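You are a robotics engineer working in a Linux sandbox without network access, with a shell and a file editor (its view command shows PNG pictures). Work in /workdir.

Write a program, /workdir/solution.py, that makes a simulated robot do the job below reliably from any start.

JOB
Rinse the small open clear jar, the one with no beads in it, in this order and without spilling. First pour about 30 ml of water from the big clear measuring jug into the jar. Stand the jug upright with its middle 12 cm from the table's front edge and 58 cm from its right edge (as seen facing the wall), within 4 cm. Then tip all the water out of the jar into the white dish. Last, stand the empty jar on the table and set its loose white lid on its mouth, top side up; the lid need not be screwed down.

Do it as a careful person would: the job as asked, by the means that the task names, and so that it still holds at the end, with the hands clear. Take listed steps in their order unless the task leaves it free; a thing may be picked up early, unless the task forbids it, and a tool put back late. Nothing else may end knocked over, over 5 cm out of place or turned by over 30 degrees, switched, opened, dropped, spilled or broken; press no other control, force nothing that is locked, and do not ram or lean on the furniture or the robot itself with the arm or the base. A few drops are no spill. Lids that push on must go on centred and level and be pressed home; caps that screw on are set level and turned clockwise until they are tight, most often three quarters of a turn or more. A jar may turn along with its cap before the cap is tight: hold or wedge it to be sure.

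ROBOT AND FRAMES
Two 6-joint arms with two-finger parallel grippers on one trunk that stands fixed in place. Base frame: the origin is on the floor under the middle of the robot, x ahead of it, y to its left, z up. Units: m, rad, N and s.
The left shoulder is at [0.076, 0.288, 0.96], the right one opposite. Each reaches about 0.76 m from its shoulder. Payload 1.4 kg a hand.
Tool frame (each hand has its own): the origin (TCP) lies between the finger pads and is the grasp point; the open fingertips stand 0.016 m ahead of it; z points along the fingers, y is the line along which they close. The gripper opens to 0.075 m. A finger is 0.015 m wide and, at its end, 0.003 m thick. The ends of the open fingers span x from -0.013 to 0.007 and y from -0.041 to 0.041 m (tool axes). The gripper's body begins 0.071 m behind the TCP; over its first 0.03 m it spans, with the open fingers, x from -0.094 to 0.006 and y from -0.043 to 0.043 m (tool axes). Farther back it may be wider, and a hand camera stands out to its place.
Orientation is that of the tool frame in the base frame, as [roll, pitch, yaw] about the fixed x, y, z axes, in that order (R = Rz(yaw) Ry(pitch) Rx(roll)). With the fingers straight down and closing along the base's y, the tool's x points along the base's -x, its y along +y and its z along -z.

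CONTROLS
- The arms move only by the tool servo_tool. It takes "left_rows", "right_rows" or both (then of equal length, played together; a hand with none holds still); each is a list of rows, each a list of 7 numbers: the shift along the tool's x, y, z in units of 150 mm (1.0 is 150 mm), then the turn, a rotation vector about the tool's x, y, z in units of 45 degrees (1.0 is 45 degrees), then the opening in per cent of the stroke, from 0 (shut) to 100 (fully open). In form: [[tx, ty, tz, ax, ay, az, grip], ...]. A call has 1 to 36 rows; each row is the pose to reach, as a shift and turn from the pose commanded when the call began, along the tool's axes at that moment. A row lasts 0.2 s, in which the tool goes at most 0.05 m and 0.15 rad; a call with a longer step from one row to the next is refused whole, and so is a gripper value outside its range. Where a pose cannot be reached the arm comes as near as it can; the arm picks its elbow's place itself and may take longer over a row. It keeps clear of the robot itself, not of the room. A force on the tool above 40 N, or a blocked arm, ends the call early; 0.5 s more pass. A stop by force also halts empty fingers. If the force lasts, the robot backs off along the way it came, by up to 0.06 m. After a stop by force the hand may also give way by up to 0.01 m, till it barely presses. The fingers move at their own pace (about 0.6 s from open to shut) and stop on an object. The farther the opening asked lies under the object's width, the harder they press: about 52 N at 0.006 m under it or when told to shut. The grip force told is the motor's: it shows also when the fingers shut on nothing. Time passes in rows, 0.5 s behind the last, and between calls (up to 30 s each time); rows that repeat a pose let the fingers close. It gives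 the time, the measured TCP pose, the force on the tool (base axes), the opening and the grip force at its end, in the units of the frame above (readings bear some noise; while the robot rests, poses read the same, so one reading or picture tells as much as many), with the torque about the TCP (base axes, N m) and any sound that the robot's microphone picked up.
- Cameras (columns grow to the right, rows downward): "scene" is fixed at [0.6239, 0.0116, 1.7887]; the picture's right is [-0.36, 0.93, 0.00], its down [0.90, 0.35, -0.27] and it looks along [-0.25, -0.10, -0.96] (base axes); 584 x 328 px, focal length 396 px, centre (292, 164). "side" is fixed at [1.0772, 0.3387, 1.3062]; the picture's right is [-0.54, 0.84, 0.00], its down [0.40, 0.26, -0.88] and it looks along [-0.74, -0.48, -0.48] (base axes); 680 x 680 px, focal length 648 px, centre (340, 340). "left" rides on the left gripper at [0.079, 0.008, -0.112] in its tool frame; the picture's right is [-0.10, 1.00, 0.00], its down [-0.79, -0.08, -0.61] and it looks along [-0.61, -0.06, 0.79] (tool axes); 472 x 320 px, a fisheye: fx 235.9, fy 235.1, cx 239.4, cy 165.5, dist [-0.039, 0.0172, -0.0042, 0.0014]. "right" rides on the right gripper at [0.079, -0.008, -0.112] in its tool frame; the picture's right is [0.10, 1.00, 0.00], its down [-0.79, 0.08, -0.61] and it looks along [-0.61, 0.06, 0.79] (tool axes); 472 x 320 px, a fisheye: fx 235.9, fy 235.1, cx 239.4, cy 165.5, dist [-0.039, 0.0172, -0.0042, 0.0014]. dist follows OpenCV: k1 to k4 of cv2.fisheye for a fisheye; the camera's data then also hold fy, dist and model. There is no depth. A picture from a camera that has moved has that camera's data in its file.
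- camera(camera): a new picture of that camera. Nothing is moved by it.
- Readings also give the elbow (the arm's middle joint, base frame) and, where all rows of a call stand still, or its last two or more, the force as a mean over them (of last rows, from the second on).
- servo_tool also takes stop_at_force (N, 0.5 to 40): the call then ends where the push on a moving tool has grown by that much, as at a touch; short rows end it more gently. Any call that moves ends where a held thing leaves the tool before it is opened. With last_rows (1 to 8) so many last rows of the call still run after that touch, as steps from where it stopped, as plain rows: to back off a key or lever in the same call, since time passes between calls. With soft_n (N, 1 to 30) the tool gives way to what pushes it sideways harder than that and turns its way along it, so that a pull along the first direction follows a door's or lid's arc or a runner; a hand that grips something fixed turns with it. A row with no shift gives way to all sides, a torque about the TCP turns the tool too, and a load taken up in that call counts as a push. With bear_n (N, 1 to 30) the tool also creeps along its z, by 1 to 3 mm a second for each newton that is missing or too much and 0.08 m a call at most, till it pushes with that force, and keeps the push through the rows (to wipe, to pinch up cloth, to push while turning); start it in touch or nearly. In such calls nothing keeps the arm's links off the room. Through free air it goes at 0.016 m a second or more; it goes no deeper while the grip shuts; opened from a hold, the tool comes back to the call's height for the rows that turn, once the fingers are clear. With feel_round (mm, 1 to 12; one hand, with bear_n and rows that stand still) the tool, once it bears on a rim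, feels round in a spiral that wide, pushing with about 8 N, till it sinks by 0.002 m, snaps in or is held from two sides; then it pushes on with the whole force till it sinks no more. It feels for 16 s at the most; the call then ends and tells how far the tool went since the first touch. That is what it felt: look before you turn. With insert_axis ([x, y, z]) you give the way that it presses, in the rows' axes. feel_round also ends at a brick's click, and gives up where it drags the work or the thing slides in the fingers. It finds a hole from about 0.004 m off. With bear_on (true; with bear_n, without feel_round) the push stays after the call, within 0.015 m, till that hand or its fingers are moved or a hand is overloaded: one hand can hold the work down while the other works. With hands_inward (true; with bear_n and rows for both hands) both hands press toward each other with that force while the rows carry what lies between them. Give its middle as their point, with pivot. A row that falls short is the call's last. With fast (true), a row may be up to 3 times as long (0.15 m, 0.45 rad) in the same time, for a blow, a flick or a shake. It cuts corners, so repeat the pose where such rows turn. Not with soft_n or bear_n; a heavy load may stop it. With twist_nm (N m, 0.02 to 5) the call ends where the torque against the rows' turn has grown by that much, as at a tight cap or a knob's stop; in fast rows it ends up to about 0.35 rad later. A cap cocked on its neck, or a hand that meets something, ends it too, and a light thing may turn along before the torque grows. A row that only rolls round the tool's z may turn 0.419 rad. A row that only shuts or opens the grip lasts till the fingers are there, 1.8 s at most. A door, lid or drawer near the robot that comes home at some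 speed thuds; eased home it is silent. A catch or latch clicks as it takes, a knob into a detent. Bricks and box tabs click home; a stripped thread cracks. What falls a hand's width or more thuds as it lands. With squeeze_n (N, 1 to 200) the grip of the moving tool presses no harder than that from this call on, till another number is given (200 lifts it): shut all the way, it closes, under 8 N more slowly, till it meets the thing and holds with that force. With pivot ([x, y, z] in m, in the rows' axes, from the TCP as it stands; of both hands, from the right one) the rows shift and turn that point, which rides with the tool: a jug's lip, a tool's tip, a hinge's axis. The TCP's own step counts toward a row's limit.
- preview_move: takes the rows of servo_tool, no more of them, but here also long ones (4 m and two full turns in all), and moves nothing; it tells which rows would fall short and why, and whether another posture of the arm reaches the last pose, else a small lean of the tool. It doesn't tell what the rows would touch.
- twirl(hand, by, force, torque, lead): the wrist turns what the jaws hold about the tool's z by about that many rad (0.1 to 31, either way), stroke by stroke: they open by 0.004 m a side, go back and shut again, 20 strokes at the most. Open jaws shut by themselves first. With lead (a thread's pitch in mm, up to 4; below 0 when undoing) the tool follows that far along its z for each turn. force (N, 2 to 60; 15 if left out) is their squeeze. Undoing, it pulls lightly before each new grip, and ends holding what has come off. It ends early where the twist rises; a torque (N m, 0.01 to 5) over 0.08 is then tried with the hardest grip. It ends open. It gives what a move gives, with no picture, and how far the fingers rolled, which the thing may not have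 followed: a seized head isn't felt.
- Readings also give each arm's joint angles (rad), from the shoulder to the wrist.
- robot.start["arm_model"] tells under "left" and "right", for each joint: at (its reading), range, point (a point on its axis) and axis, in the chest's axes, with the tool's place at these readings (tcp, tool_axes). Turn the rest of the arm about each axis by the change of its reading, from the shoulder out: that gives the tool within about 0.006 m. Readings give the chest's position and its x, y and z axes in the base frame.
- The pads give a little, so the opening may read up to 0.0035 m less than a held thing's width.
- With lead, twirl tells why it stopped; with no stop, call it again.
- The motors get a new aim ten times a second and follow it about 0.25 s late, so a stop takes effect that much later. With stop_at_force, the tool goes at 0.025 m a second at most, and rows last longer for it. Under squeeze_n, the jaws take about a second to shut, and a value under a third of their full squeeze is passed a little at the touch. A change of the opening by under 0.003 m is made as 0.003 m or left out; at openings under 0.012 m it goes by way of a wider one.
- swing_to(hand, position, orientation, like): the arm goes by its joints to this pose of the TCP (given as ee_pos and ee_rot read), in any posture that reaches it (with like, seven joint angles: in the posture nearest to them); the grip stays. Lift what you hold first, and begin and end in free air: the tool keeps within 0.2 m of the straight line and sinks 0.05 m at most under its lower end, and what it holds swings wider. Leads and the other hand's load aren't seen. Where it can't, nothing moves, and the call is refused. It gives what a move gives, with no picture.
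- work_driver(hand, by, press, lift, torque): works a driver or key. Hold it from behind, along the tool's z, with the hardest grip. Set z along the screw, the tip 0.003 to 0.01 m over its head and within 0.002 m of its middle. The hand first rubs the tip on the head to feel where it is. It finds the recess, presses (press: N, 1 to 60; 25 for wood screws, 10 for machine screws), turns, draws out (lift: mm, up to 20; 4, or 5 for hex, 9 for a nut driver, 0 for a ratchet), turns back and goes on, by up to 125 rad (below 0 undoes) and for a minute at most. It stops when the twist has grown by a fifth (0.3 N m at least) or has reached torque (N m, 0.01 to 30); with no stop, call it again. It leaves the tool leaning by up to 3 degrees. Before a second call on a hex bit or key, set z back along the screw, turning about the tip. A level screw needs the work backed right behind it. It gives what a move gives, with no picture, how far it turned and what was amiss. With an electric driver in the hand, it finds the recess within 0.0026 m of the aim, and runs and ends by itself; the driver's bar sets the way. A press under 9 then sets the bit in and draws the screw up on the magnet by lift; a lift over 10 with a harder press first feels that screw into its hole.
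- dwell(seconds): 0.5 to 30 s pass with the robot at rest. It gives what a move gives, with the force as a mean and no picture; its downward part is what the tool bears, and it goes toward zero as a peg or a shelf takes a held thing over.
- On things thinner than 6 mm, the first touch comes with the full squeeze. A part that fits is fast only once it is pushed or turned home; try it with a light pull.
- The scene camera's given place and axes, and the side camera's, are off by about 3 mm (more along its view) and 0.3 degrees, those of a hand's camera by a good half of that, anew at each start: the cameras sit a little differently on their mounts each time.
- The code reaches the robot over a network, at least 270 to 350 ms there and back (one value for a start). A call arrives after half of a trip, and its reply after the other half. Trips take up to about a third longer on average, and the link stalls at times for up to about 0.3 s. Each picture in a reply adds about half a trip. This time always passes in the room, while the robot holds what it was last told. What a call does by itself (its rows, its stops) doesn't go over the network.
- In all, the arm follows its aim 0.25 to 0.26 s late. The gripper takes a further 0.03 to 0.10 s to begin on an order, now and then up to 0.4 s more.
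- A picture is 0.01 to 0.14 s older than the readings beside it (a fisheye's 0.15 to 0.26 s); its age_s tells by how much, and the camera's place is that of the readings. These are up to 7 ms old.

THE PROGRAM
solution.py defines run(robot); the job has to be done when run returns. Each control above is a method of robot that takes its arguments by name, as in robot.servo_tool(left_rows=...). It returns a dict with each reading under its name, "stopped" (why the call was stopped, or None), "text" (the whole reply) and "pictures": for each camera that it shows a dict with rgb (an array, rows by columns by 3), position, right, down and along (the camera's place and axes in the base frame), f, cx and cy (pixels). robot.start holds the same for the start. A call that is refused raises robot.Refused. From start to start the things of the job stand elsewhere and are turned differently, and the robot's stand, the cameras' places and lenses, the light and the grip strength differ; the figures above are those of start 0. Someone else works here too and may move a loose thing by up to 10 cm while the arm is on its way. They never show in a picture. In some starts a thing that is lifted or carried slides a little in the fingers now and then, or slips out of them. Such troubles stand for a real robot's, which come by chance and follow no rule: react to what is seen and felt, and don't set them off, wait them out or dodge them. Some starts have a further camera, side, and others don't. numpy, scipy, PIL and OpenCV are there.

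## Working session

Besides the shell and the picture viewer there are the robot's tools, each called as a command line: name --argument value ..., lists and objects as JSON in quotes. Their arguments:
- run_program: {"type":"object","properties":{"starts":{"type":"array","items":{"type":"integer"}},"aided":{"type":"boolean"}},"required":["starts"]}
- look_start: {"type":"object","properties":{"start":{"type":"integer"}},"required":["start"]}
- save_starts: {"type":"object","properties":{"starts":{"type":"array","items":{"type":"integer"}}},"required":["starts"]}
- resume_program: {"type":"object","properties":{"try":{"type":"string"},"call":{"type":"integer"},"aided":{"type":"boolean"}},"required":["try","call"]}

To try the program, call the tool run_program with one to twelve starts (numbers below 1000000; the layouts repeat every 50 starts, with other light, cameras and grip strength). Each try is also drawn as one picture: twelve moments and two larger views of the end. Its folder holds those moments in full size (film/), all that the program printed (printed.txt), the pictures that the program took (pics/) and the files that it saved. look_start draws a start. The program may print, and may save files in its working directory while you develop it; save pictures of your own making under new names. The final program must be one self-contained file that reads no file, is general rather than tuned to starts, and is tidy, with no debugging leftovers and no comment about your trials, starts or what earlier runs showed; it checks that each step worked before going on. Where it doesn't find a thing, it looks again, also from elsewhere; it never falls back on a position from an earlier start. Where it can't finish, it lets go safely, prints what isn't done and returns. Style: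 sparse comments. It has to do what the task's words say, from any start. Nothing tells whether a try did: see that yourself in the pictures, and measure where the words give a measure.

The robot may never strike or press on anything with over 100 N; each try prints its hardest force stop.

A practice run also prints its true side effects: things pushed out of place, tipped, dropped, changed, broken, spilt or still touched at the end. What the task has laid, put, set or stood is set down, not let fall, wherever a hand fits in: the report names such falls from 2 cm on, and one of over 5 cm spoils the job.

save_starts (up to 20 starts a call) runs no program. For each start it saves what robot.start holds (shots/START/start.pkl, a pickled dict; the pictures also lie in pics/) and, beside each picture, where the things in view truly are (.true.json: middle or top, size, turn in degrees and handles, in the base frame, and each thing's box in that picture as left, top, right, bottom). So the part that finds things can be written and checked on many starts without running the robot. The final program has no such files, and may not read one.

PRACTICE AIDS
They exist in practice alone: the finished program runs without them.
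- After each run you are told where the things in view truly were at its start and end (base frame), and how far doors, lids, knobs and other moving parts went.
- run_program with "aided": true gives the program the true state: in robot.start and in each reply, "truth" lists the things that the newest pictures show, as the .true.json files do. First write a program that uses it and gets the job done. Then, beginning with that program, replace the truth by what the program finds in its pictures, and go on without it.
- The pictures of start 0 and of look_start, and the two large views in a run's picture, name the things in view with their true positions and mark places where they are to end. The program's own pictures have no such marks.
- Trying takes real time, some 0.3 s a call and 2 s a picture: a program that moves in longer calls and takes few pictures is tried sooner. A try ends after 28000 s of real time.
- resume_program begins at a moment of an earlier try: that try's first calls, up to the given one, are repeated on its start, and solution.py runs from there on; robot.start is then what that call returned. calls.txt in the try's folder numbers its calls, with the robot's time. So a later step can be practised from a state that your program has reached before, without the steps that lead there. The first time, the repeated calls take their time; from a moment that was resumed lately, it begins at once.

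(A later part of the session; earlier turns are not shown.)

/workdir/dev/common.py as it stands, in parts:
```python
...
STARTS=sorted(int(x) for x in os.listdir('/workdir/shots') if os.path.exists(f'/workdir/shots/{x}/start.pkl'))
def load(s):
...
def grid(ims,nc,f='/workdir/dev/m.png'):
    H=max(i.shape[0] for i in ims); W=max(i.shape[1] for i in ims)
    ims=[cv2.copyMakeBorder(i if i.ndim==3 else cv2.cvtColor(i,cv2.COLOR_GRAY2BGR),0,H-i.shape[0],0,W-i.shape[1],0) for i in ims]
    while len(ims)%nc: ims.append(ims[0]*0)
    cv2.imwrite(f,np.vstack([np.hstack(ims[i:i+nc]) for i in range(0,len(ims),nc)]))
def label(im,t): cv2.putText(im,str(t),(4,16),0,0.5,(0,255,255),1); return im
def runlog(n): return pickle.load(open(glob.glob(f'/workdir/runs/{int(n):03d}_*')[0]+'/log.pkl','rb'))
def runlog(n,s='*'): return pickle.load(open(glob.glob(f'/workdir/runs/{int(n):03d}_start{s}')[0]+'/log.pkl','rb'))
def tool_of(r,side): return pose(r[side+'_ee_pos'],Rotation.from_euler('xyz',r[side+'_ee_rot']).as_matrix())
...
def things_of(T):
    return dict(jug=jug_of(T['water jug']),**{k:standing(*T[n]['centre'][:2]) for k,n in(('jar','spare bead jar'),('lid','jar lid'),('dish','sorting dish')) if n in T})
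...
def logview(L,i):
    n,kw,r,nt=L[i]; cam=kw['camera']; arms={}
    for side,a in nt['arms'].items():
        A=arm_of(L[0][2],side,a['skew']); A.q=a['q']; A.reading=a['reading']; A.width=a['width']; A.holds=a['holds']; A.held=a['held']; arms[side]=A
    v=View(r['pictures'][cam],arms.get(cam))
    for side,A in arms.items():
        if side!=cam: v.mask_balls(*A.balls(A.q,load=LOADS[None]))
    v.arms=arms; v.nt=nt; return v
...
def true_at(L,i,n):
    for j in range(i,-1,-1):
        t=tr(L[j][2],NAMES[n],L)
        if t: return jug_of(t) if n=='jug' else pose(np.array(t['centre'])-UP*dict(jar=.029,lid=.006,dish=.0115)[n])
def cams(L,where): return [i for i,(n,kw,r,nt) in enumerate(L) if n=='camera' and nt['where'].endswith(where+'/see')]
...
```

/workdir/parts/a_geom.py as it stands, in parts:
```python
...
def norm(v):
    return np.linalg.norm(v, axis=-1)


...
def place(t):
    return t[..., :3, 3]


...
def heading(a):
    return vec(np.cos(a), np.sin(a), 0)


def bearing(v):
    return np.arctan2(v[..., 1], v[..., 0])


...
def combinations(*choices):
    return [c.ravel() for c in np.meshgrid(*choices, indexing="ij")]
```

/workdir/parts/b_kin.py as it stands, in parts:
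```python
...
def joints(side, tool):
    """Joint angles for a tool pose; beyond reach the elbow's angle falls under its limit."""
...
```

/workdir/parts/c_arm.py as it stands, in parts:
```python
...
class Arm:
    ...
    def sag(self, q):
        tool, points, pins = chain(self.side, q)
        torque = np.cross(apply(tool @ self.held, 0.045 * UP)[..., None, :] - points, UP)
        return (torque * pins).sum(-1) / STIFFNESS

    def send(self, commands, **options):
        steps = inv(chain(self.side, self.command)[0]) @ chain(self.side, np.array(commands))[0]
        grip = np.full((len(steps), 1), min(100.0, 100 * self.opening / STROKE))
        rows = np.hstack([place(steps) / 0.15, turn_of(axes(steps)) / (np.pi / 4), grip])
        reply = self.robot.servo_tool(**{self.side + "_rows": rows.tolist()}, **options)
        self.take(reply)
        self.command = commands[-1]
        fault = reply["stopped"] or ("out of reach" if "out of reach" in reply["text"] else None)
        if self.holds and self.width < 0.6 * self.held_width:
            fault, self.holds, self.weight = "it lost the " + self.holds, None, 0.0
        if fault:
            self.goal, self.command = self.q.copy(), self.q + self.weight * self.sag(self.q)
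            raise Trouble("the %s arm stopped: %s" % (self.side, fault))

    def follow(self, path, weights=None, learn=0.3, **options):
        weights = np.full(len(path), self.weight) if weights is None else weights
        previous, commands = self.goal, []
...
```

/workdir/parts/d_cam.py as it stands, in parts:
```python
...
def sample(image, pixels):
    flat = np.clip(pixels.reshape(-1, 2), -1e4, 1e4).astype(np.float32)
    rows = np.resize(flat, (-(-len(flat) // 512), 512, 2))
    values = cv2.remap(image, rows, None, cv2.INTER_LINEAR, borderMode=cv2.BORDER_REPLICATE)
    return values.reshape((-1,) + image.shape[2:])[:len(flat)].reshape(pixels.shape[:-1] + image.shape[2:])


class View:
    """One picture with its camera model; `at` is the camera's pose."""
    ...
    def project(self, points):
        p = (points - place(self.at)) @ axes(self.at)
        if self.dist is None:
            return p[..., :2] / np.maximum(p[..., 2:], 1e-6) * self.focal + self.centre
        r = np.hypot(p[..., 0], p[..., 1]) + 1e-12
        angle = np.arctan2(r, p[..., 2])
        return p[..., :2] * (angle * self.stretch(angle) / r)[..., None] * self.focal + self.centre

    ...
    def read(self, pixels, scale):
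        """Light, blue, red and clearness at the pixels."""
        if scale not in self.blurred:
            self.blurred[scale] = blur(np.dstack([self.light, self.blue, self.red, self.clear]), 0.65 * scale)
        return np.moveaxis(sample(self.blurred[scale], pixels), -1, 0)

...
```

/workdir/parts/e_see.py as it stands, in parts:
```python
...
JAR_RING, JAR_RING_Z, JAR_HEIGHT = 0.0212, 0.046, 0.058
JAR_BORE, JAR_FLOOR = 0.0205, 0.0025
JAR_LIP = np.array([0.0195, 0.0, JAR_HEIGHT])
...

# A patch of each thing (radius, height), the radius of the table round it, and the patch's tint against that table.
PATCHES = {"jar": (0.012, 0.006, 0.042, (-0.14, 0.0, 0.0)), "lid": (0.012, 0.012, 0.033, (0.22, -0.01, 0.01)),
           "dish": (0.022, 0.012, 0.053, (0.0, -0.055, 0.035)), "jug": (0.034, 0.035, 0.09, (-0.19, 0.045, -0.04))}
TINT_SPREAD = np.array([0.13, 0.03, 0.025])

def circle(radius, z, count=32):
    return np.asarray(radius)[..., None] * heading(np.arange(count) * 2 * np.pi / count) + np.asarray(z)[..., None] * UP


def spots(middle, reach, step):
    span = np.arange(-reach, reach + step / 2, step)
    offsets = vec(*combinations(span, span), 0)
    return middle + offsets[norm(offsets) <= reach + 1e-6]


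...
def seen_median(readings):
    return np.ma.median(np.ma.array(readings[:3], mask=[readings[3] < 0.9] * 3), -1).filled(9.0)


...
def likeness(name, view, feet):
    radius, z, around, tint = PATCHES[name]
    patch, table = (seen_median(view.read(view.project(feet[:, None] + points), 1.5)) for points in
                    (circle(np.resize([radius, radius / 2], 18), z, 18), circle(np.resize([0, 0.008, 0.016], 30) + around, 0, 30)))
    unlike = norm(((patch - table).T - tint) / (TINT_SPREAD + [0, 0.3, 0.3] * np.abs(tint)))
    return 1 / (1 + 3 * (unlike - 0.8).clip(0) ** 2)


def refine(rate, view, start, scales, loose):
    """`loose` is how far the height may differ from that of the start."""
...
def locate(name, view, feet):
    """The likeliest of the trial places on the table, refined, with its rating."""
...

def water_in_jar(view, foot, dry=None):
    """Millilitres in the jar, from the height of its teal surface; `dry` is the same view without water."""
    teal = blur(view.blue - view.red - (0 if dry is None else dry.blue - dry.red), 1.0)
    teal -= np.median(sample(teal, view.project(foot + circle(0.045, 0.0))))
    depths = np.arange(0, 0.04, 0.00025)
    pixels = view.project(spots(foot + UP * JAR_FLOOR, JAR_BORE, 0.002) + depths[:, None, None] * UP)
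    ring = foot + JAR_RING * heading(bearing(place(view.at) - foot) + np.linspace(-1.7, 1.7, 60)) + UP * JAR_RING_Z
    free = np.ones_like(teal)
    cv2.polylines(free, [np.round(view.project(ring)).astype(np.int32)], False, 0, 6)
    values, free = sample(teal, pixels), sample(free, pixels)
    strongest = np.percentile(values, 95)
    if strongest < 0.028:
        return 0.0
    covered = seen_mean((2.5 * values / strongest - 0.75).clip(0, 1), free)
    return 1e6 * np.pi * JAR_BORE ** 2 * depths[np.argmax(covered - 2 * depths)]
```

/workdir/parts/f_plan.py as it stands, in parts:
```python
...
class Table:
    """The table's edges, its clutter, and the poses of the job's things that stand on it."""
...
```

View /workdir/dev/m1.png

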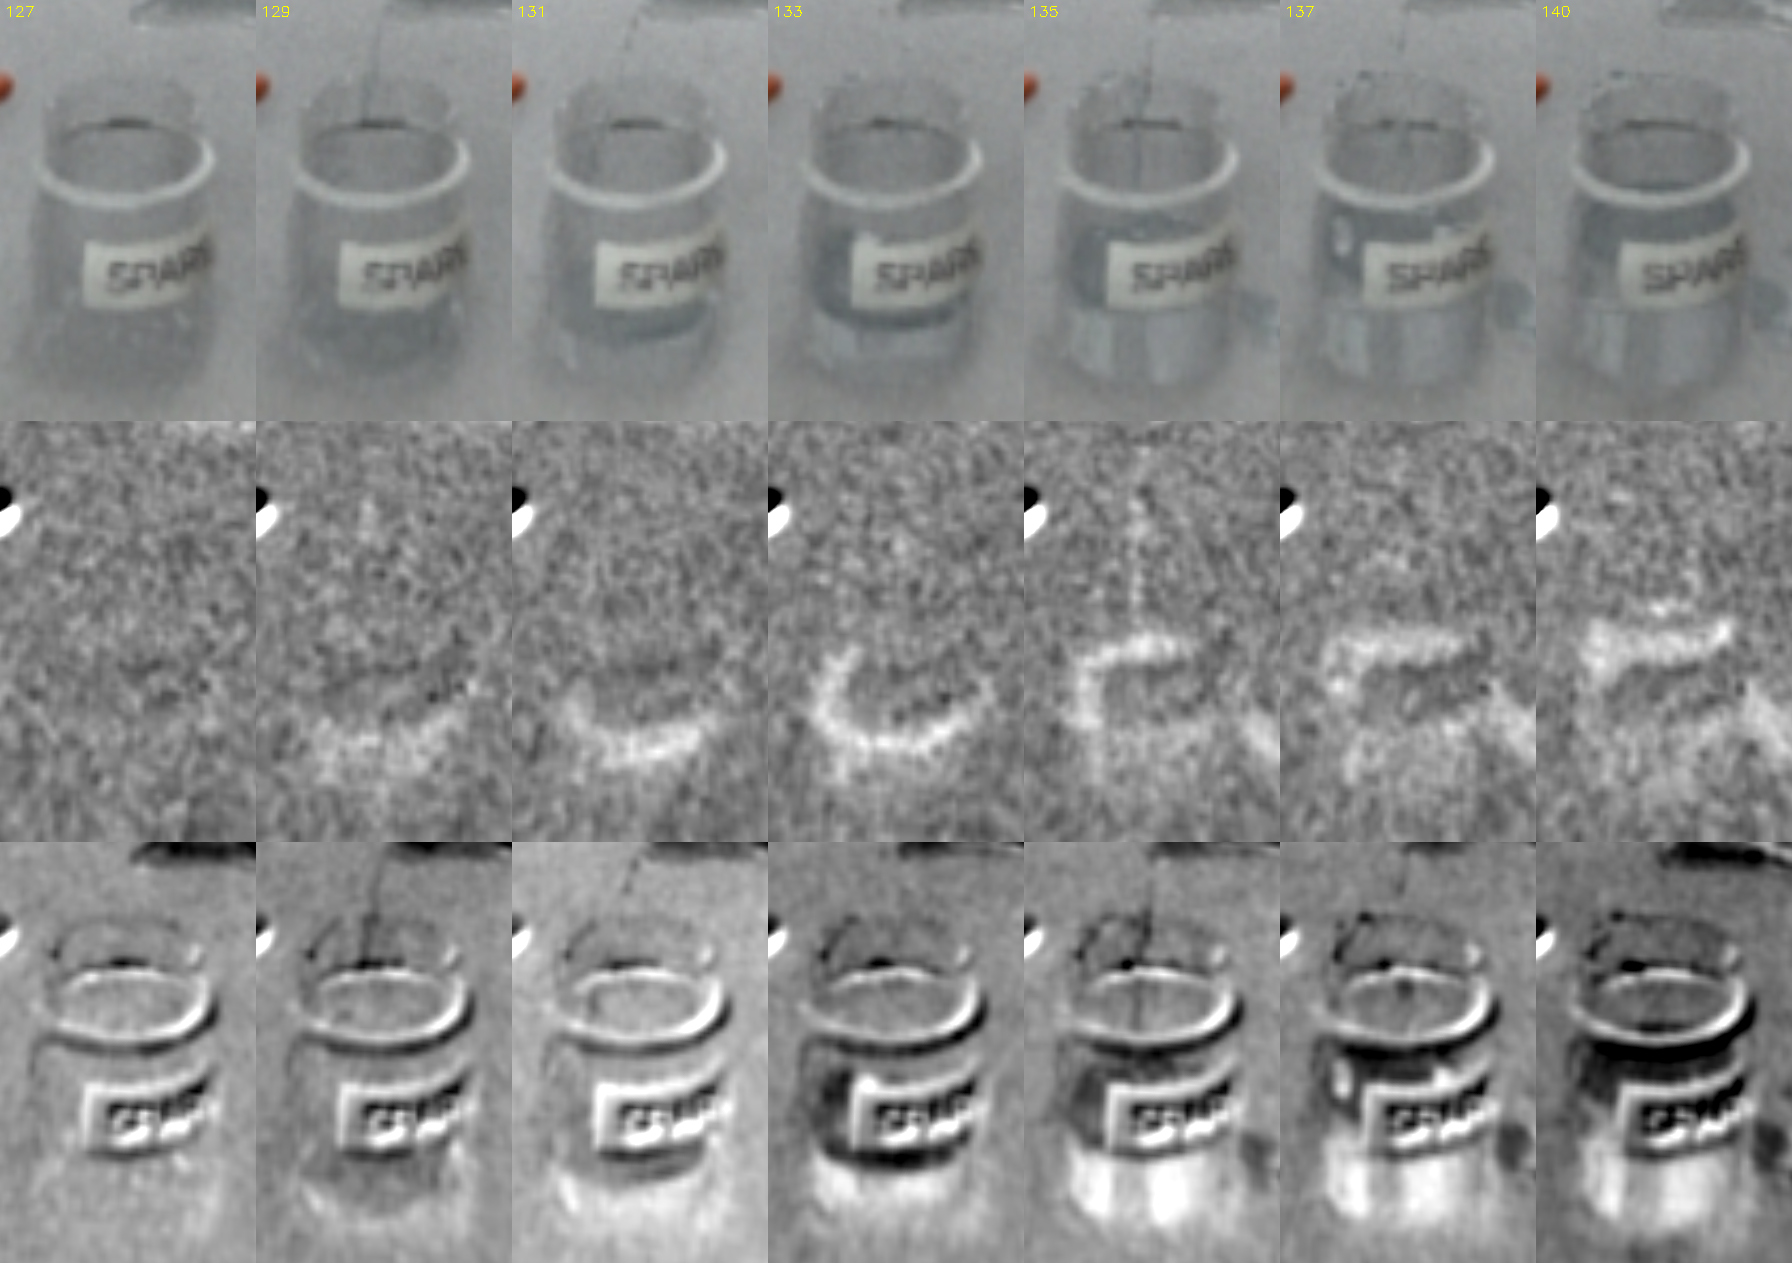

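View /workdir/dev/m2.png

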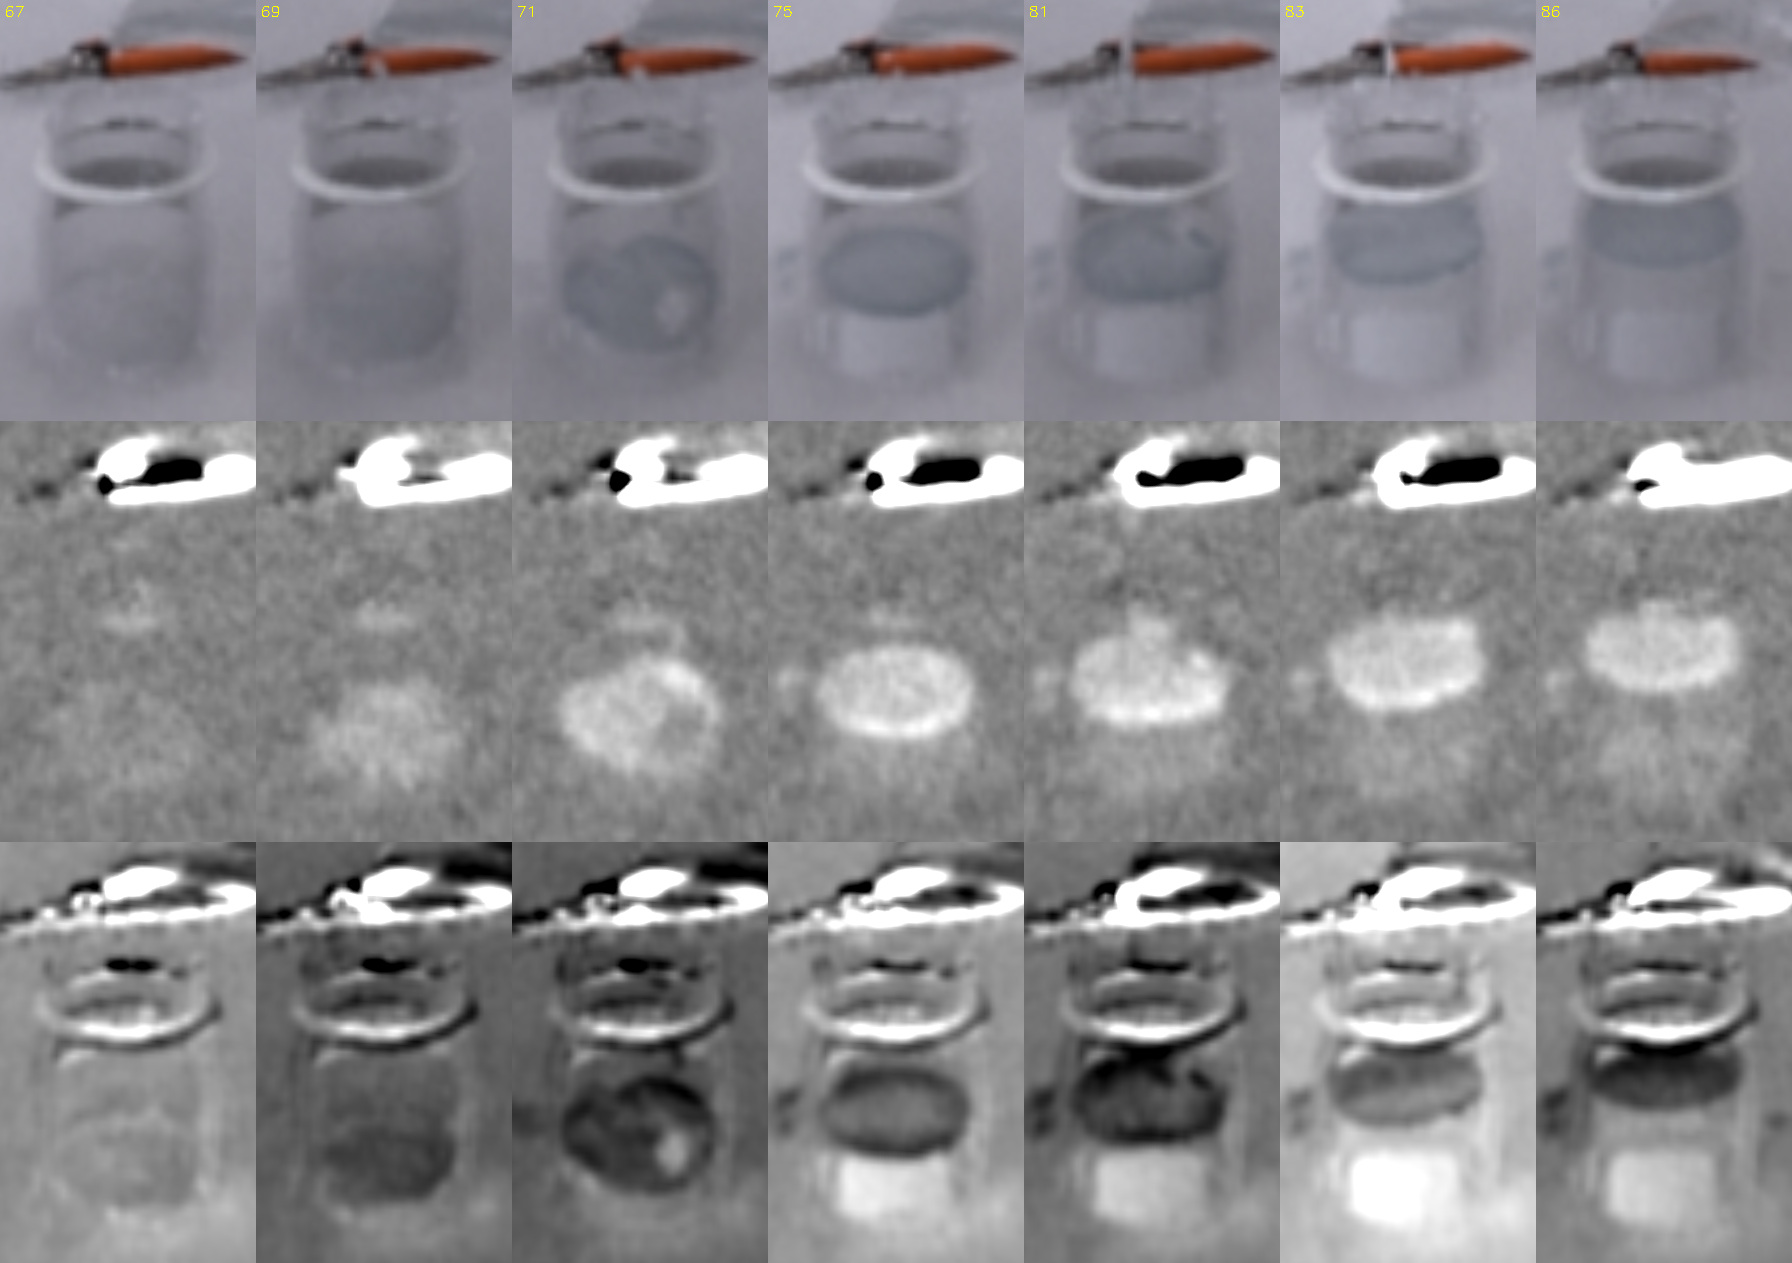

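```bash
cd /workdir; cat > dev/t.py <<'E'
exec(open('dev/common.py').read())
np.set_printoptions(precision=2)
for s in (21,0,1):
    L=runlog(22,s)
    idx=cams(L,'watch_jar')[-1:]+cams(L,'watch_jug')+cams(L,'pour')[::6]
    for i in idx:
        v=logview(L,i); jar=place(v.nt['things']['jar'])
        f,sc=refine(rate_jar,v,jar,(1.,1.),0.004)
        print(s,i,(place(v.at)*1e3),v.project(jar+UP*.046),v.project(f+UP*.046), (joints('left',tool_of(L[i-1][2],'left'))/RAD))
E
OMP_NUM_THREADS=1 python3 dev/t.py
```

```text
21 20 [160.85  42.2  919.12] [205.43  85.27] [205.06  86.59] [-58.85   6.   124.3   26.26  40.39  51.12]
21 29 [159.69  42.39 917.95] [205.05  88.21] [205.78  87.75] [-58.94   6.11 124.36  26.35  40.34  51.18]
21 31 [159.6   42.38 917.74] [205.07  88.45] [206.06  87.93] [-58.96   6.13 124.36  26.37  40.38  51.14]
21 33 [159.6   42.47 917.64] [204.98  88.55] [206.01  88.08] [-58.99   6.11 124.37  26.42  40.39  51.18]
21 35 [159.5   42.47 917.63] [204.99  88.61] [206.03  88.24] [-58.99   6.12 124.38  26.4   40.39  51.18]
21 37 [159.51  42.46 917.53] [205.    88.69] [206.07  88.25] [-59.01   6.11 124.39  26.41  40.4   51.2 ]
21 49 [159.6   42.47 917.64] [205.03  88.57] [205.7   88.43] [-59.04   6.11 124.43  26.39  40.41  51.24]
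21 61 [159.5   42.56 917.53] [204.97  88.72] [205.79  88.64] [-59.06   6.13 124.46  26.36  40.42  51.26]
21 73 [159.41  42.55 917.42] [204.97  88.84] [206.    89.04] [-59.15   6.14 124.5   26.35  40.51  51.31]
0 83 [454.36 143.66 912.99] [203.85  81.54] [203.72  81.63] [-24.47  35.81  87.14  14.83 -21.04 -16.89]
0 91 [454.06 143.38 911.56] [204.59  83.34] [205.54  83.17] [-24.59  35.91  87.29  14.76 -21.02 -16.85]
0 93 [453.98 143.28 911.25] [204.82  83.73] [205.97  83.62] [-24.58  35.95  87.32  14.7  -21.03 -16.87]
0 95 [453.89 143.29 911.05] [204.98  84.01] [205.79  83.94] [-24.6   36.01  87.23  14.84 -20.96 -16.92]
0 97 [453.7  143.29 910.93] [205.12  84.25] [206.08  84.09] [-24.61  36.    87.28  14.8  -20.96 -16.91]
0 99 [453.71 143.29 910.83] [205.14  84.37] [206.34  84.19] [-24.62  36.01  87.27  14.79 -20.95 -16.9 ]
0 111 [453.63 143.2  910.43] [205.37  84.86] [206.87  84.5 ] [-24.65  36.    87.42  14.65 -20.94 -16.88]
0 123 [453.55 143.3  910.22] [205.54  85.23] [207.08  85.02] [-24.64  36.09  87.39  14.69 -21.03 -16.92]
0 135 [453.47 143.2  909.91] [205.75  85.59] [207.39  85.38] [-24.64  36.1   87.41  14.65 -21.03 -16.92]
1 21 [266.3  252.98 906.73] [207.87  85.61] [204.32  88.72] [-16.79  -7.61 144.49  -4.4   -8.22  -5.47]
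1 29 [265.42 253.43 905.63] [205.04  90.67] [205.94  90.33] [-16.83  -7.56 144.56  -4.28  -8.26  -5.55]
1 31 [265.32 253.44 905.43] [205.18  91.01] [206.2   90.58] [-16.76  -7.54 144.59  -4.31  -8.42  -5.6 ]
1 33 [265.22 253.44 905.33] [205.3   91.21] [206.25  90.8 ] [-16.78  -7.5  144.54  -4.18  -8.39  -5.59]
1 35 [265.12 253.45 905.23] [205.4   91.37] [206.48  90.95] [-16.78  -7.49 144.55  -4.21  -8.39  -5.59]
1 37 [265.12 253.45 905.23] [205.41  91.4 ] [206.52  91.06] [-16.81  -7.5  144.57  -4.21  -8.37  -5.57]
1 49 [264.72 253.26 905.22] [205.95  91.53] [207.13  91.4 ] [-16.89  -7.43 144.68  -4.47  -8.31  -5.55]
1 61 [264.62 253.26 905.02] [206.12  91.85] [207.03  91.72] [-16.9   -7.36 144.62  -4.36  -8.28  -5.56]
1 73 [264.62 253.17 904.92] [206.26  91.97] [207.1   91.77] [-16.93  -7.45 144.7   -4.35  -8.26  -5.54]
1 86 [264.52 253.17 904.82] [206.4   92.14] [207.39  91.98] [-16.93  -7.42 144.73  -4.41  -8.26  -5.54]
```

```bash
cd /workdir; python3 - <<'E'
p='parts/e_see.py'; s=open(p).read()
i=s.index('def water_in_jar')
s=s[:i]+'''def water_in_jar(view, foot, dry=None):
    """Millilitres in the jar, from the height of its dark teal surface; `dry` is the same view without water."""
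    toward = place(view.at) - foot
    u, z = combinations(np.arange(-0.018, 0.0185, 0.001), np.arange(-0.03, 0.05, 0.0005))
    points = foot + u[:, None] * heading(bearing(toward) + np.pi / 2) + z[:, None] * UP

    def tint(seen, shade):
        light, blue, red, _ = seen.read(seen.project(np.concatenate([points, foot + circle(0.045, 0.0)])), 1.2)
        values = blue - red - shade * light
        return values[:len(points)] - np.median(values[len(points):])

    signal = tint(view, 0) if dry is None else tint(view, 0.2) - tint(dry, 0.2)
    slant = np.sqrt(JAR_BORE ** 2 - u * u) * (toward[2] - z) / norm(toward[:2])
    depths = np.arange(0, 0.04, 0.00025)
    within = np.abs(z - JAR_FLOOR - depths[:, None]) < slant
    strongest = np.percentile(signal[within.any(0)], 94)
    if strongest < 0.03:
        return 0.0
    hidden = (np.abs(z + 1.1 * slant - LABEL_Z) < 0.0095) | (np.abs(z + slant - JAR_RING_Z) < 0.003)
    votes = (signal / strongest - 0.55).clip(-0.4 * ~hidden, 0.4)
    return 1e6 * np.pi * JAR_BORE ** 2 * depths[np.argmax(within @ votes)]
'''
s=s.replace("JAR_BORE, JAR_FLOOR = 0.0205, 0.0025","JAR_BORE, JAR_FLOOR, LABEL_Z = 0.0205, 0.0025, 0.0285")
open(p,'w').write(s)
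E
cat > dev/t.py <<'E'
exec(open('dev/common.py').read())
np.set_printoptions(precision=0)
for s in (21,0,1):
    L=runlog(22,s)
    d=logview(L,cams(L,'watch_jug')[-1]); jar=place(d.nt['things']['jar'])
    jar=refine(rate_jar,d,jar,(1.,),0.004)[0]
    V=[logview(L,i) for i in cams(L,'pour')]
    print(s,np.array([water_in_jar(v,jar,d) for v in V]))
    print(s,np.array([water_in_jar(v,jar) for v in V]))
E
OMP_NUM_THREADS=1 python3 dev/t.py
```

```text
21 [ 0.  0.  0.  0.  0.  0.  0.  0.  0.  0.  0.  0.  0.  7. 12. 17. 21. 22. 24. 27. 31.]
21 [ 0.  0.  0.  0.  0.  0.  0.  0.  0.  0.  0.  0.  0.  6. 10. 16. 20. 21. 21. 26. 30.]
0 [ 0.  0.  0.  0. 20.  0. 35.  0.  0.  0.  0.  0.  0.  0.  0.  9. 13. 17. 24. 29. 36.]
0 [ 0. 52.  0. 49.  5.  0. 49.  9.  6. 48. 51. 48.  0.  0. 49.  5. 11. 14. 24. 28. 36.]
1 [ 0.  0.  0.  0.  0.  0.  0.  0.  0.  0.  0.  0.  0.  0.  0.  0. 10. 17. 18. 21. 22. 23. 25. 30. 34.]
1 [ 0.  0.  0.  0.  0.  0.  0.  0.  0.  0.  0.  0.  0.  0.  0.  7.  8. 15. 17. 20. 21. 22. 23. 29. 34.]
```

```bash
cd /workdir; python3 - <<'E'
p='parts/e_see.py'; s=open(p).read()
i=s.index('    strongest = np.percentile(signal[within')
s=s[:i]+'''    strongest = max(0.05, np.percentile(signal[within.any(0)], 94))
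    hidden = (np.abs(z + 1.1 * slant - LABEL_Z) < 0.0095) | (np.abs(z + slant - JAR_RING_Z) < 0.003)
    votes = within @ (signal / strongest - 0.55).clip(-0.4 * ~hidden, 0.4) / within.sum(1)
    DBG.append((strongest*1e3, votes.max()*100))
    return 1e6 * np.pi * JAR_BORE ** 2 * depths[np.argmax(votes)] * (votes.max() > 0.03)
'''
open(p,'w').write(s)
E
cat > dev/t.py <<'E'
exec(open('dev/common.py').read())
np.set_printoptions(precision=0)
DBG=[]
for s in (21,0,1):
    L=runlog(22,s)
    d=logview(L,cams(L,'watch_jug')[-1]); jar=place(d.nt['things']['jar'])
    jar=refine(rate_jar,d,jar,(1.,),0.004)[0]
    V=[logview(L,i) for i in cams(L,'pour')]
    for dd in (d,None):
        DBG.clear()
        print(s,np.array([water_in_jar(v,jar,dd) for v in V])); print(np.array(DBG).T)
E
OMP_NUM_THREADS=1 python3 dev/t.py
```

```text
21 [ 0.  0.  0.  0.  0.  0.  0.  0.  0.  0.  0.  0.  0.  8. 12. 17. 21. 22. 24. 27. 32.]
[[ 50.  50.  50.  50.  50.  50.  50.  50.  50.  50.  50.  50.  50.  70.  87. 117. 114. 117. 117. 118. 106.]
 [ -2.  -2.  -2.  -2.  -2.  -2.  -2.  -2.  -2.  -2.  -2.  -1.  -1.  21.  23.  19.  26.  22.  19.  26.  26.]]
21 [ 0.  0.  0.  0.  0.  0.  0.  0.  0.  0.  0.  0.  0.  6. 11. 16. 20. 21. 21. 25. 31.]
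[[ 50.  50.  50.  50.  50.  50.  50.  50.  50.  50.  50.  50.  50.  73.  83. 102.  98. 103. 110. 107.  85.]
 [ -2.  -2.  -2.  -1.  -1.  -2.  -2.  -2.  -2.  -2.  -2.  -1.   1.  25.  25.  20.  25.  20.  16.  20.  23.]]
0 [ 0.  0.  0.  0.  0.  0.  0.  0.  0.  0.  0.  0.  0.  0.  0. 10. 13. 17. 24. 29. 36.]
[[50. 50. 50. 50. 50. 50. 50. 50. 50. 50. 50. 50. 50. 50. 50. 55. 76. 98. 90. 85. 99.]
 [-2. -2. -3. -1. -1. -2. -1. -2. -2. -1. -2. -2. -2. -2. -2. 11. 12. 11. 10. 12. 16.]]
0 [ 0.  0.  0.  0.  0.  0.  0.  0.  0.  0.  0.  0.  0.  0.  0.  5. 12. 15. 24. 28. 36.]
[[50. 50. 50. 50. 50. 50. 50. 50. 50. 50. 50. 50. 50. 50. 50. 63. 73. 92. 84. 73. 77.]
 [-2. -2. -2. -1. -1. -2.  2. -1. -2. -1. -2. -2. -2. -2. -2. 15. 14. 12. 10. 13. 15.]]
1 [ 0.  0.  0.  0.  0.  0.  0.  0.  0.  0.  0.  0.  0.  0.  0.  0. 10. 18. 18. 21. 22. 23. 25. 30. 35.]
[[ 50.  50.  50.  50.  50.  50.  50.  50.  50.  50.  50.  50.  50.  50.  50.  50.  59.  89. 106. 109. 111. 110. 114. 110. 102.]
 [ -2.  -2.  -2.  -2.  -2.  -2.  -2.  -2.  -2.  -2.  -2.  -2.  -2.  -2.  -2.  -2.  22.  22.  25.  27.  29.  28.  24.  31.  28.]]
1 [ 0.  0.  0.  0.  0.  0.  0.  0.  0.  0.  0.  0.  0.  0.  0.  0.  9. 16. 18. 21. 22. 22. 24. 30. 35.]
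[[ 50.  50.  50.  50.  50.  50.  50.  50.  50.  50.  50.  50.  50.  50.  50.  50.  56.  83.  94.  94.  96.  97. 102.  97.  87.]
 [ -2.  -2.  -2.  -1.  -2.  -2.  -1.  -2.  -2.  -2.  -1.  -2.  -2.  -2.  -2.   0.  23.  24.  27.  29.  29.  27.  23.  27.  26.]]
```

```bash
cd /workdir; python3 - <<'E'
p='parts/e_see.py'; s=open(p).read()
s=s.replace("    DBG.append((strongest*1e3, votes.max()*100))\n","").replace("(votes.max() > 0.03)","(votes.max() > 0.05)")
open(p,'w').write(s)
E
cat > dev/t.py <<'E'
exec(open('dev/common.py').read())
np.set_printoptions(precision=3)
ims=[]
for s,after in ((21,80),(0,141),(1,87)):
    L=runlog(22,s); n=0
    for i in range(after,len(L)):
        if L[i][0]!='camera': continue
        v=logview(L,i); jt=place(true_at(L,i,'jar')); w=L[i][3]['where']
        px=v.project(jt+UP*.03)
        if not(20<px[0]<v.rgb.shape[1]-20 and 20<px[1]<v.rgb.shape[0]-20) or sample(v.clear,px[None])[0]<0.9: continue
        f,sc=refine(rate_jar,v,jt,(2.,1.) if v.dist else (1.5,1.),0.004)
        radius,z,around,tint=PATCHES['jar']; o=[]
        for z in (0.006,0.025):
            patch,table=(seen_median(v.read(v.project(f[None,None]+p),1.5)) for p in (circle(np.resize([radius,radius/2],18),z,18),circle(np.resize([0,.008,.016],30)+around,0,30)))
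            o.append((patch-table).T[0])
        print(s,i,w[:30],L[i][1]['camera'],'%.2f'%sc,(f-jt)*1e3,*o,'%.2f'%likeness('jar',v,f[None])[0],'ml %.0f'%water_in_jar(v,f))
        x,y=px.astype(int); k=40 if v.dist else 20
        ims.append(label(cv2.resize(np.ascontiguousarray(cv2.getRectSubPix(v.rgb,(2*k,2*k),(float(x),float(y)))[...,::-1]),(240,240),interpolation=cv2.INTER_CUBIC),'%d %d'%(s,i)))
        n+=1
        if n>5: break
grid(ims,6)
E
OMP_NUM_THREADS=1 python3 dev/t.py; cat runs/022_start21/log.txt | tail -32 | cut -c1-150
```

```text
21 88 stand_jug/see scene 0.75 [-0.113 -2.629  0.528] [-0.209  0.051 -0.045] [-0.211  0.052 -0.046] 0.10 ml 0
79 t139 == end fill
85 t157 set_down [ 474.  -156.8  760. ]
88 t167 confirm jug True 0.60 [-0.3 -3.6  0.5]
88 t167 == end stand_jug
90 t174 TROUBLE in confirm : the jar is not where it was
94 t185 survey {'lid': [-1.0, -3.0, -0.0], 'dish': [-1.0, -4.0, -1.0], 'jug': [-0.0, -4.0, 0.0]}
94 t185 == end recover
102 t215 confirm jar True 0.25 [ 1.2 -3.6  1.2]
103 t219 reach jar track [-1.4 -0.6  0.3]
105 t223 lift jar left w 0.0440 weight 0.0 track [-1.7 -0.1 -4.4]
108 t234 confirm dish False 0.41 [24.   7.5 -2.2]
110 t236 TROUBLE in confirm : the dish is not where it was
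114 t245 set_down [566.  60. 760.]
118 t255 survey {'lid': [-1.0, -3.0, -0.0], 'dish': [-1.0, -3.0, -1.0], 'jug': [-0.0, -4.0, 0.0]}
118 t255 == end recover
123 t273 confirm jar True 0.29 [0.3 0.9 1.5]
124 t277 reach jar track [-0.1  0.3  1.6]
126 t281 lift jar left w 0.0454 weight 0.0 track [-0.9  0.4 -6.5]
129 t293 confirm dish False 0.44 [31.   3.8 -1.8]
131 t296 TROUBLE in confirm : the dish is not where it was
135 t306 set_down [526.  20. 760.]
139 t316 survey {'lid': [-1.0, -3.0, -0.0], 'dish': [-1.0, -3.0, -0.0], 'jug': [-0.0, -4.0, 0.0]}
139 t316 == end recover
148 t348 TROUBLE in empty : the jar was not found
151 t351 survey {'lid': [-1.0, -3.0, -0.0], 'dish': [-1.0, -3.0, -0.0], 'jug': [-0.0, -4.0, 0.0]}
151 t351 == end recover
160 t383 TROUBLE in empty : the jar was not found
163 t386 survey {'lid': [-1.0, -3.0, -0.0], 'dish': [-1.0, -3.0, -0.0], 'jug': [-0.0, -4.0, 0.0]}
163 t386 == end recover
172 t418 TROUBLE in empty : the jar was not found
175 t420 survey {'lid': [-1.0, -3.0, -0.0], 'dish': [-1.0, -3.0, -0.0], 'jug': [-0.0, -4.0, 0.0]}
175 t420 == end recoverTraceback (most recent call last):
  File "/workdir/dev/t.py", line 11, in <module>
    f,sc=refine(rate_jar,v,jt,(2.,1.) if v.dist else (1.5,1.),0.004)
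                                         ^^^^^^
ValueError: The truth value of an array with more than one element is ambiguous. Use a.any() or a.all()
```

View /workdir/dev/m.png

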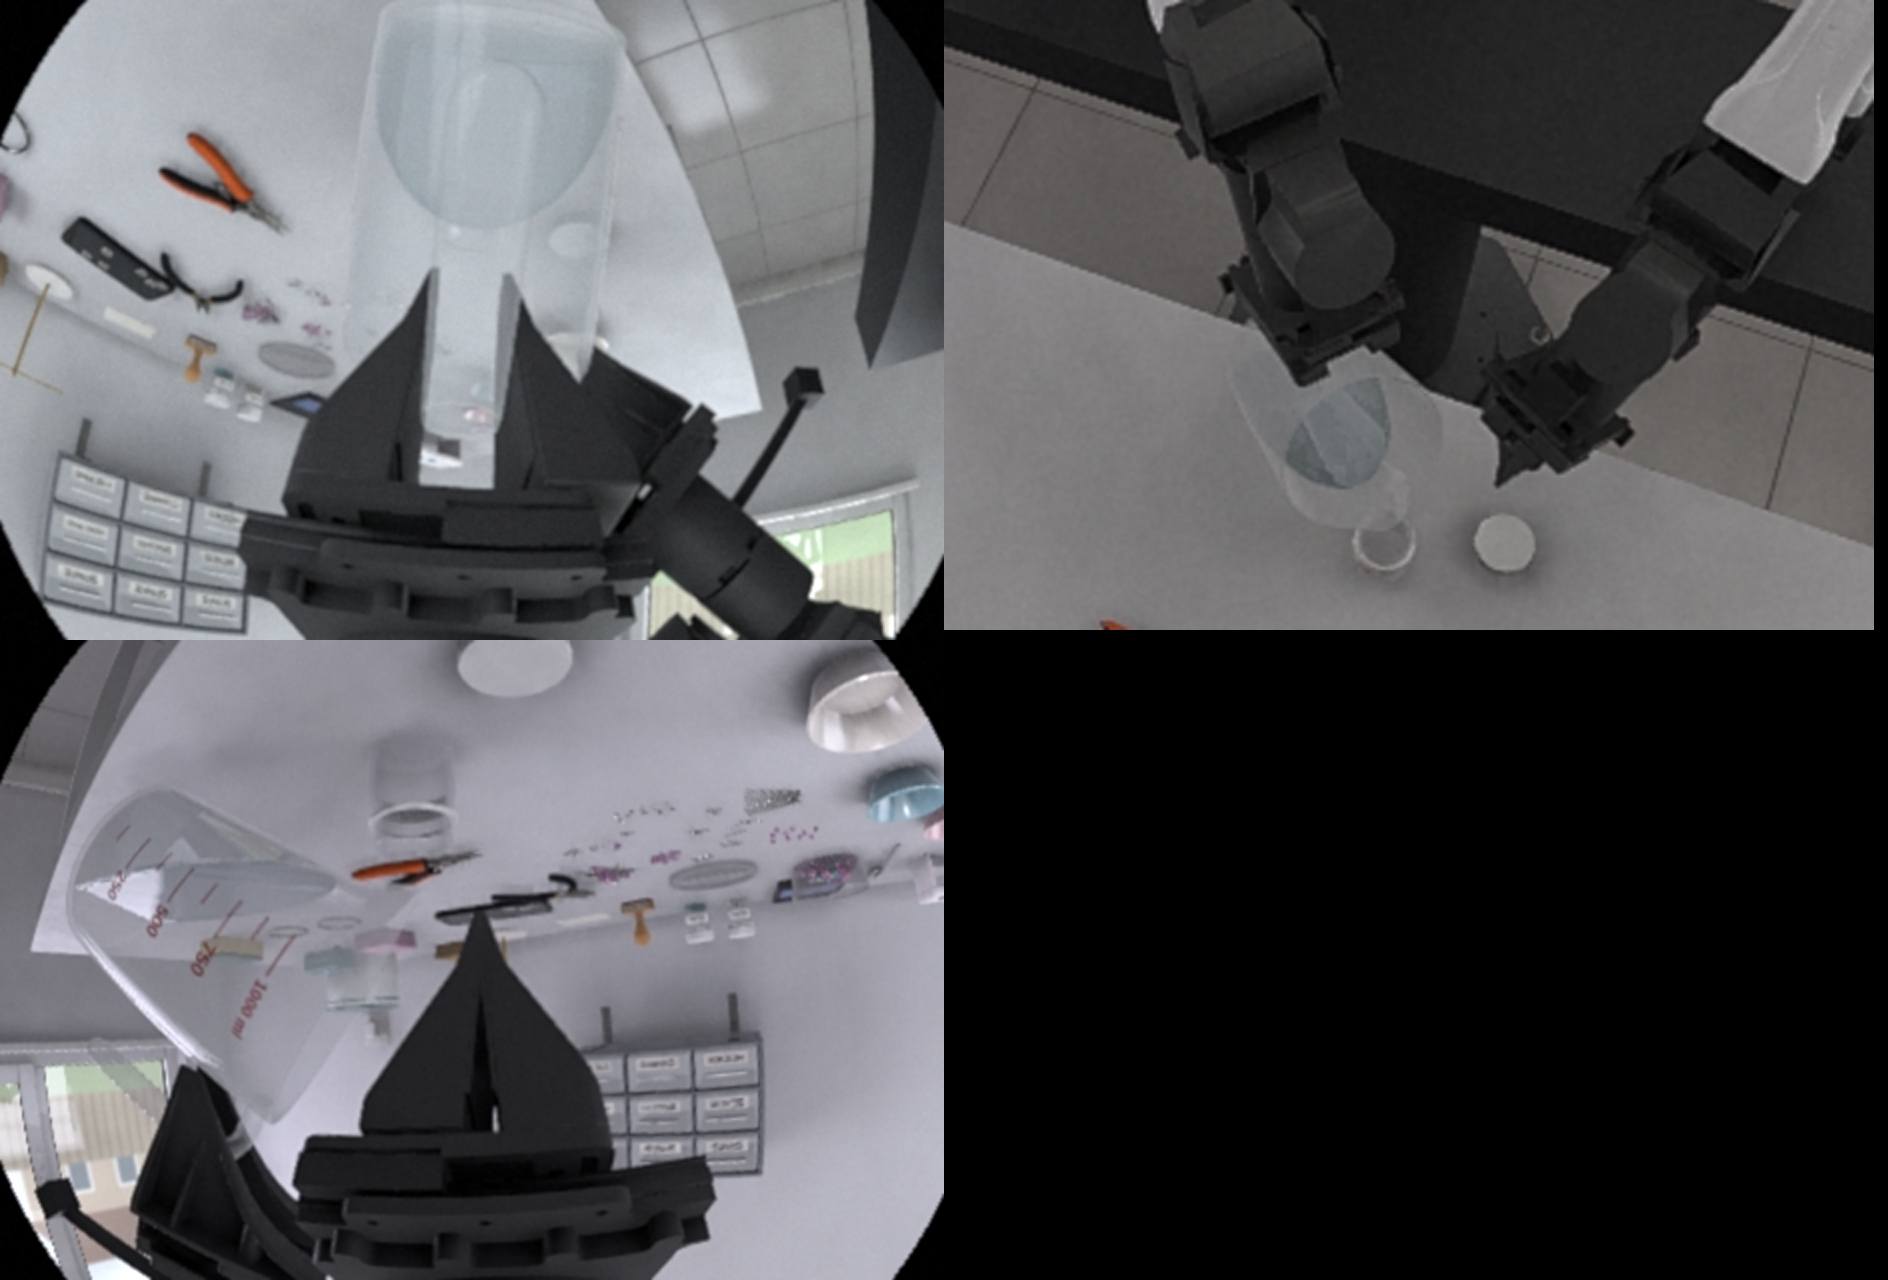

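```bash
cd /workdir; sed -i 's/if v.dist else/if v.dist is not None else/g; s/if n>5: break/if n>3: break/; s/grid(ims,6)/grid(ims,4)/' dev/t.py; OMP_NUM_THREADS=1 python3 dev/t.py
```

```text
21 88 stand_jug/see scene 0.75 [-0.113 -2.629  0.528] [-0.209  0.051 -0.045] [-0.211  0.052 -0.046] 0.10 ml 0
21 90 empty/reach_for/see left 0.55 [ 2.22  -4.34   0.615] [ 0.015  0.018 -0.015] [-0.087  0.019 -0.02 ] 0.43 ml 33
21 94 recover/see scene 0.75 [-0.029 -2.673  0.495] [-0.201  0.053 -0.049] [-0.201  0.054 -0.05 ] 0.09 ml 0
21 96 empty/find/see left 0.54 [ 1.248 -2.922 -2.482] [-0.065 -0.012  0.008] [-0.102  0.014 -0.015] 1.00 ml 36
0 151 stand_jug/see scene 0.73 [-3.812  3.345  0.56 ] [-0.229  0.047 -0.045] [-0.229  0.047 -0.045] 0.11 ml 0
0 154 empty/reach_for/see left 0.41 [ 0.267 -7.492  1.502] [ 0.03   0.023 -0.017] [ 0.056  0.024 -0.018] 0.31 ml 35
0 159 recover/see scene 0.72 [-3.852  3.236  0.509] [-0.226  0.047 -0.046] [-0.23   0.047 -0.046] 0.10 ml 0
0 161 empty/find/see left 0.44 [ 5.475 -4.304 -2.827] [-0.025  0.018 -0.013] [-0.077  0.007 -0.01 ] 0.69 ml 38
1 98 stand_jug/see scene 0.53 [0.164 1.178 0.863] [-0.212  0.044 -0.04 ] [-0.217  0.046 -0.042] 0.14 ml 52
1 100 empty/reach_for/see left 0.35 [-2.006 -0.546  3.511] [ 0.021  0.013 -0.01 ] [-0.112  0.031 -0.028] 0.50 ml 35
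1 104 recover/see scene 0.52 [0.124 1.058 0.611] [-0.209  0.044 -0.04 ] [-0.215  0.048 -0.045] 0.14 ml 52
1 106 empty/find/see left 0.34 [-1.377 -0.971 -0.381] [-0.139  0.041 -0.034] [-0.125  0.033 -0.029] 0.21 ml 34
```

```bash
cd /workdir; python3 - <<'E'
def sub(p,*pairs):
    s=open(p).read()
    for a,b in zip(pairs[::2],pairs[1::2]):
        assert s.count(a)==1,(p,a,s.count(a)); s=s.replace(a,b)
    open(p,'w').write(s)
sub('parts/c_arm.py','''        if self.holds and self.width < 0.6 * self.held_width:
            fault, self.holds, self.weight = "it lost the " + self.holds, None, 0.0
        if fault:
            self.goal, self.command = self.q.copy(), self.q + self.weight * self.sag(self.q)
            raise''','''        if fault:
            self.goal, self.command = self.q.copy(), self.q + self.weight * self.sag(self.q)
        if self.holds and self.width < 0.6 * self.held_width:
            fault, self.holds, self.weight = "it lost the " + self.holds, None, 0.0
        if fault:
            raise''')
sub('parts/e_see.py','''# A patch of each thing (radius, height), the radius of the table round it, and the patch's tint against that table.
PATCHES = {"jar": (0.012, 0.006, 0.042, (-0.14, 0.0, 0.0)), "lid": (0.012, 0.012, 0.033, (0.22, -0.01, 0.01)),
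           "dish": (0.022, 0.012, 0.053, (0.0, -0.055, 0.035)), "jug": (0.034, 0.035, 0.09, (-0.19, 0.045, -0.04))}
''','''# A patch of each thing (radius, height), the radius of the table round it, and the tints it may have against that table.
PATCHES = {"jar": (0.012, 0.006, 0.042, [(-0.14, 0.0, 0.0), (-0.21, 0.048, -0.045), (-0.04, 0.02, -0.017)]),
           "lid": (0.012, 0.012, 0.033, [(0.22, -0.01, 0.01)]),
           "dish": (0.022, 0.012, 0.053, [(0.0, -0.055, 0.035)]),
           "jug": (0.034, 0.035, 0.09, [(-0.19, 0.045, -0.04)])}
''','''    radius, z, around, tint = PATCHES[name]''','''    radius, z, around, tints = PATCHES[name]''',
'''    unlike = norm(((patch - table).T - tint) / (TINT_SPREAD + [0, 0.3, 0.3] * np.abs(tint)))''',
'''    unlike = norm(((patch - table).T[:, None] - tints) / (TINT_SPREAD + [0, 0.3, 0.3] * np.abs(tints))).min(1)''')
E
cat > dev/sub.py <<'E'
def sub(p,*pairs):
    p='/workdir/'+p; s=open(p).read()
    for a,b in zip(pairs[::2],pairs[1::2]):
        assert s.count(a)==1,(p,a,s.count(a)); s=s.replace(a,b)
    open(p,'w').write(s)
def between(p,a,b,new):
    p='/workdir/'+p; s=open(p).read(); i=s.index(a); j=s.index(b,i) if b else len(s)
    open(p,'w').write(s[:i]+new+s[j:])
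E
cat > dev/t.py <<'E'
exec(open('dev/common.py').read())
out=[]
for s in STARTS[int(sys.argv[1])::2]:
    d,T=load(s)
    if 'spare bead jar' not in T: continue
    v=View(d['pictures']['scene']); tb=Table(); tb.front=T['work table']['top'][0]-.4; feet=tb.spots(0.003); jt=place(things_of(T)['jar'])
    near=norm(feet-jt)<0.03; o=[s,locate('jar',v,feet[near])[1]]
    full=PATCHES['jar']
    for n in (1,3):
        PATCHES['jar']=full[:3]+(full[3][:n],); o.append(locate('jar',v,feet[~near])[1])
    out.append(o)
print(np.array(out).round(2).T)
E
export OMP_NUM_THREADS=1; python3 dev/t.py 0 & python3 dev/t.py 1; wait
```

```text
[[ 1.    3.    6.    8.   10.   12.   14.   16.   18.   20.   22.   24.   26.   28.   30.   32.   34.   36.   38.   40.   42.   44.   46.   48.  ]
 [ 0.38  0.57  0.5   0.56  0.65  0.6   0.23  0.65  0.43  0.52  0.66  0.41  0.67  0.51  0.73  0.53  0.56  0.69  0.45  0.5   0.42  0.64  0.68  0.79]
 [ 0.2   0.35  0.26  0.23  0.35  0.22  0.29  0.22  0.12  0.21  0.12  0.17  0.25  0.21  0.14  0.17  0.15  0.22  0.23  0.25  0.25  0.24  0.16  0.3 ]
 [ 0.2   0.35  0.26  0.23  0.35  0.2   0.29  0.22  0.16  0.23  0.15  0.17  0.25  0.21  0.14  0.17  0.22  0.22  0.26  0.25  0.25  0.25  0.18  0.3 ]]
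[[ 0.    2.    4.    7.    9.   11.   13.   15.   17.   19.   21.   23.   25.   27.   29.   31.   33.   35.   37.   39.   41.   43.   45.   47.   49.  ]
 [ 0.71  0.4   0.46  0.66  0.49  0.66  0.66  0.39  0.39  0.71  0.75  0.45  0.51  0.3   0.59  0.47  0.56  0.48  0.48  0.4   0.33  0.54  0.31  0.4   0.51]
 [ 0.11  0.26  0.27  0.15  0.27  0.24  0.14  0.16  0.31  0.41  0.1   0.17  0.19  0.15  0.25  0.2   0.3   0.32  0.13  0.18  0.34  0.2   0.19  0.16  0.13]
 [ 0.14  0.26  0.34  0.19  0.3   0.24  0.15  0.16  0.31  0.41  0.12  0.17  0.19  0.17  0.26  0.2   0.3   0.32  0.21  0.22  0.34  0.22  0.21  0.22  0.13]]
```

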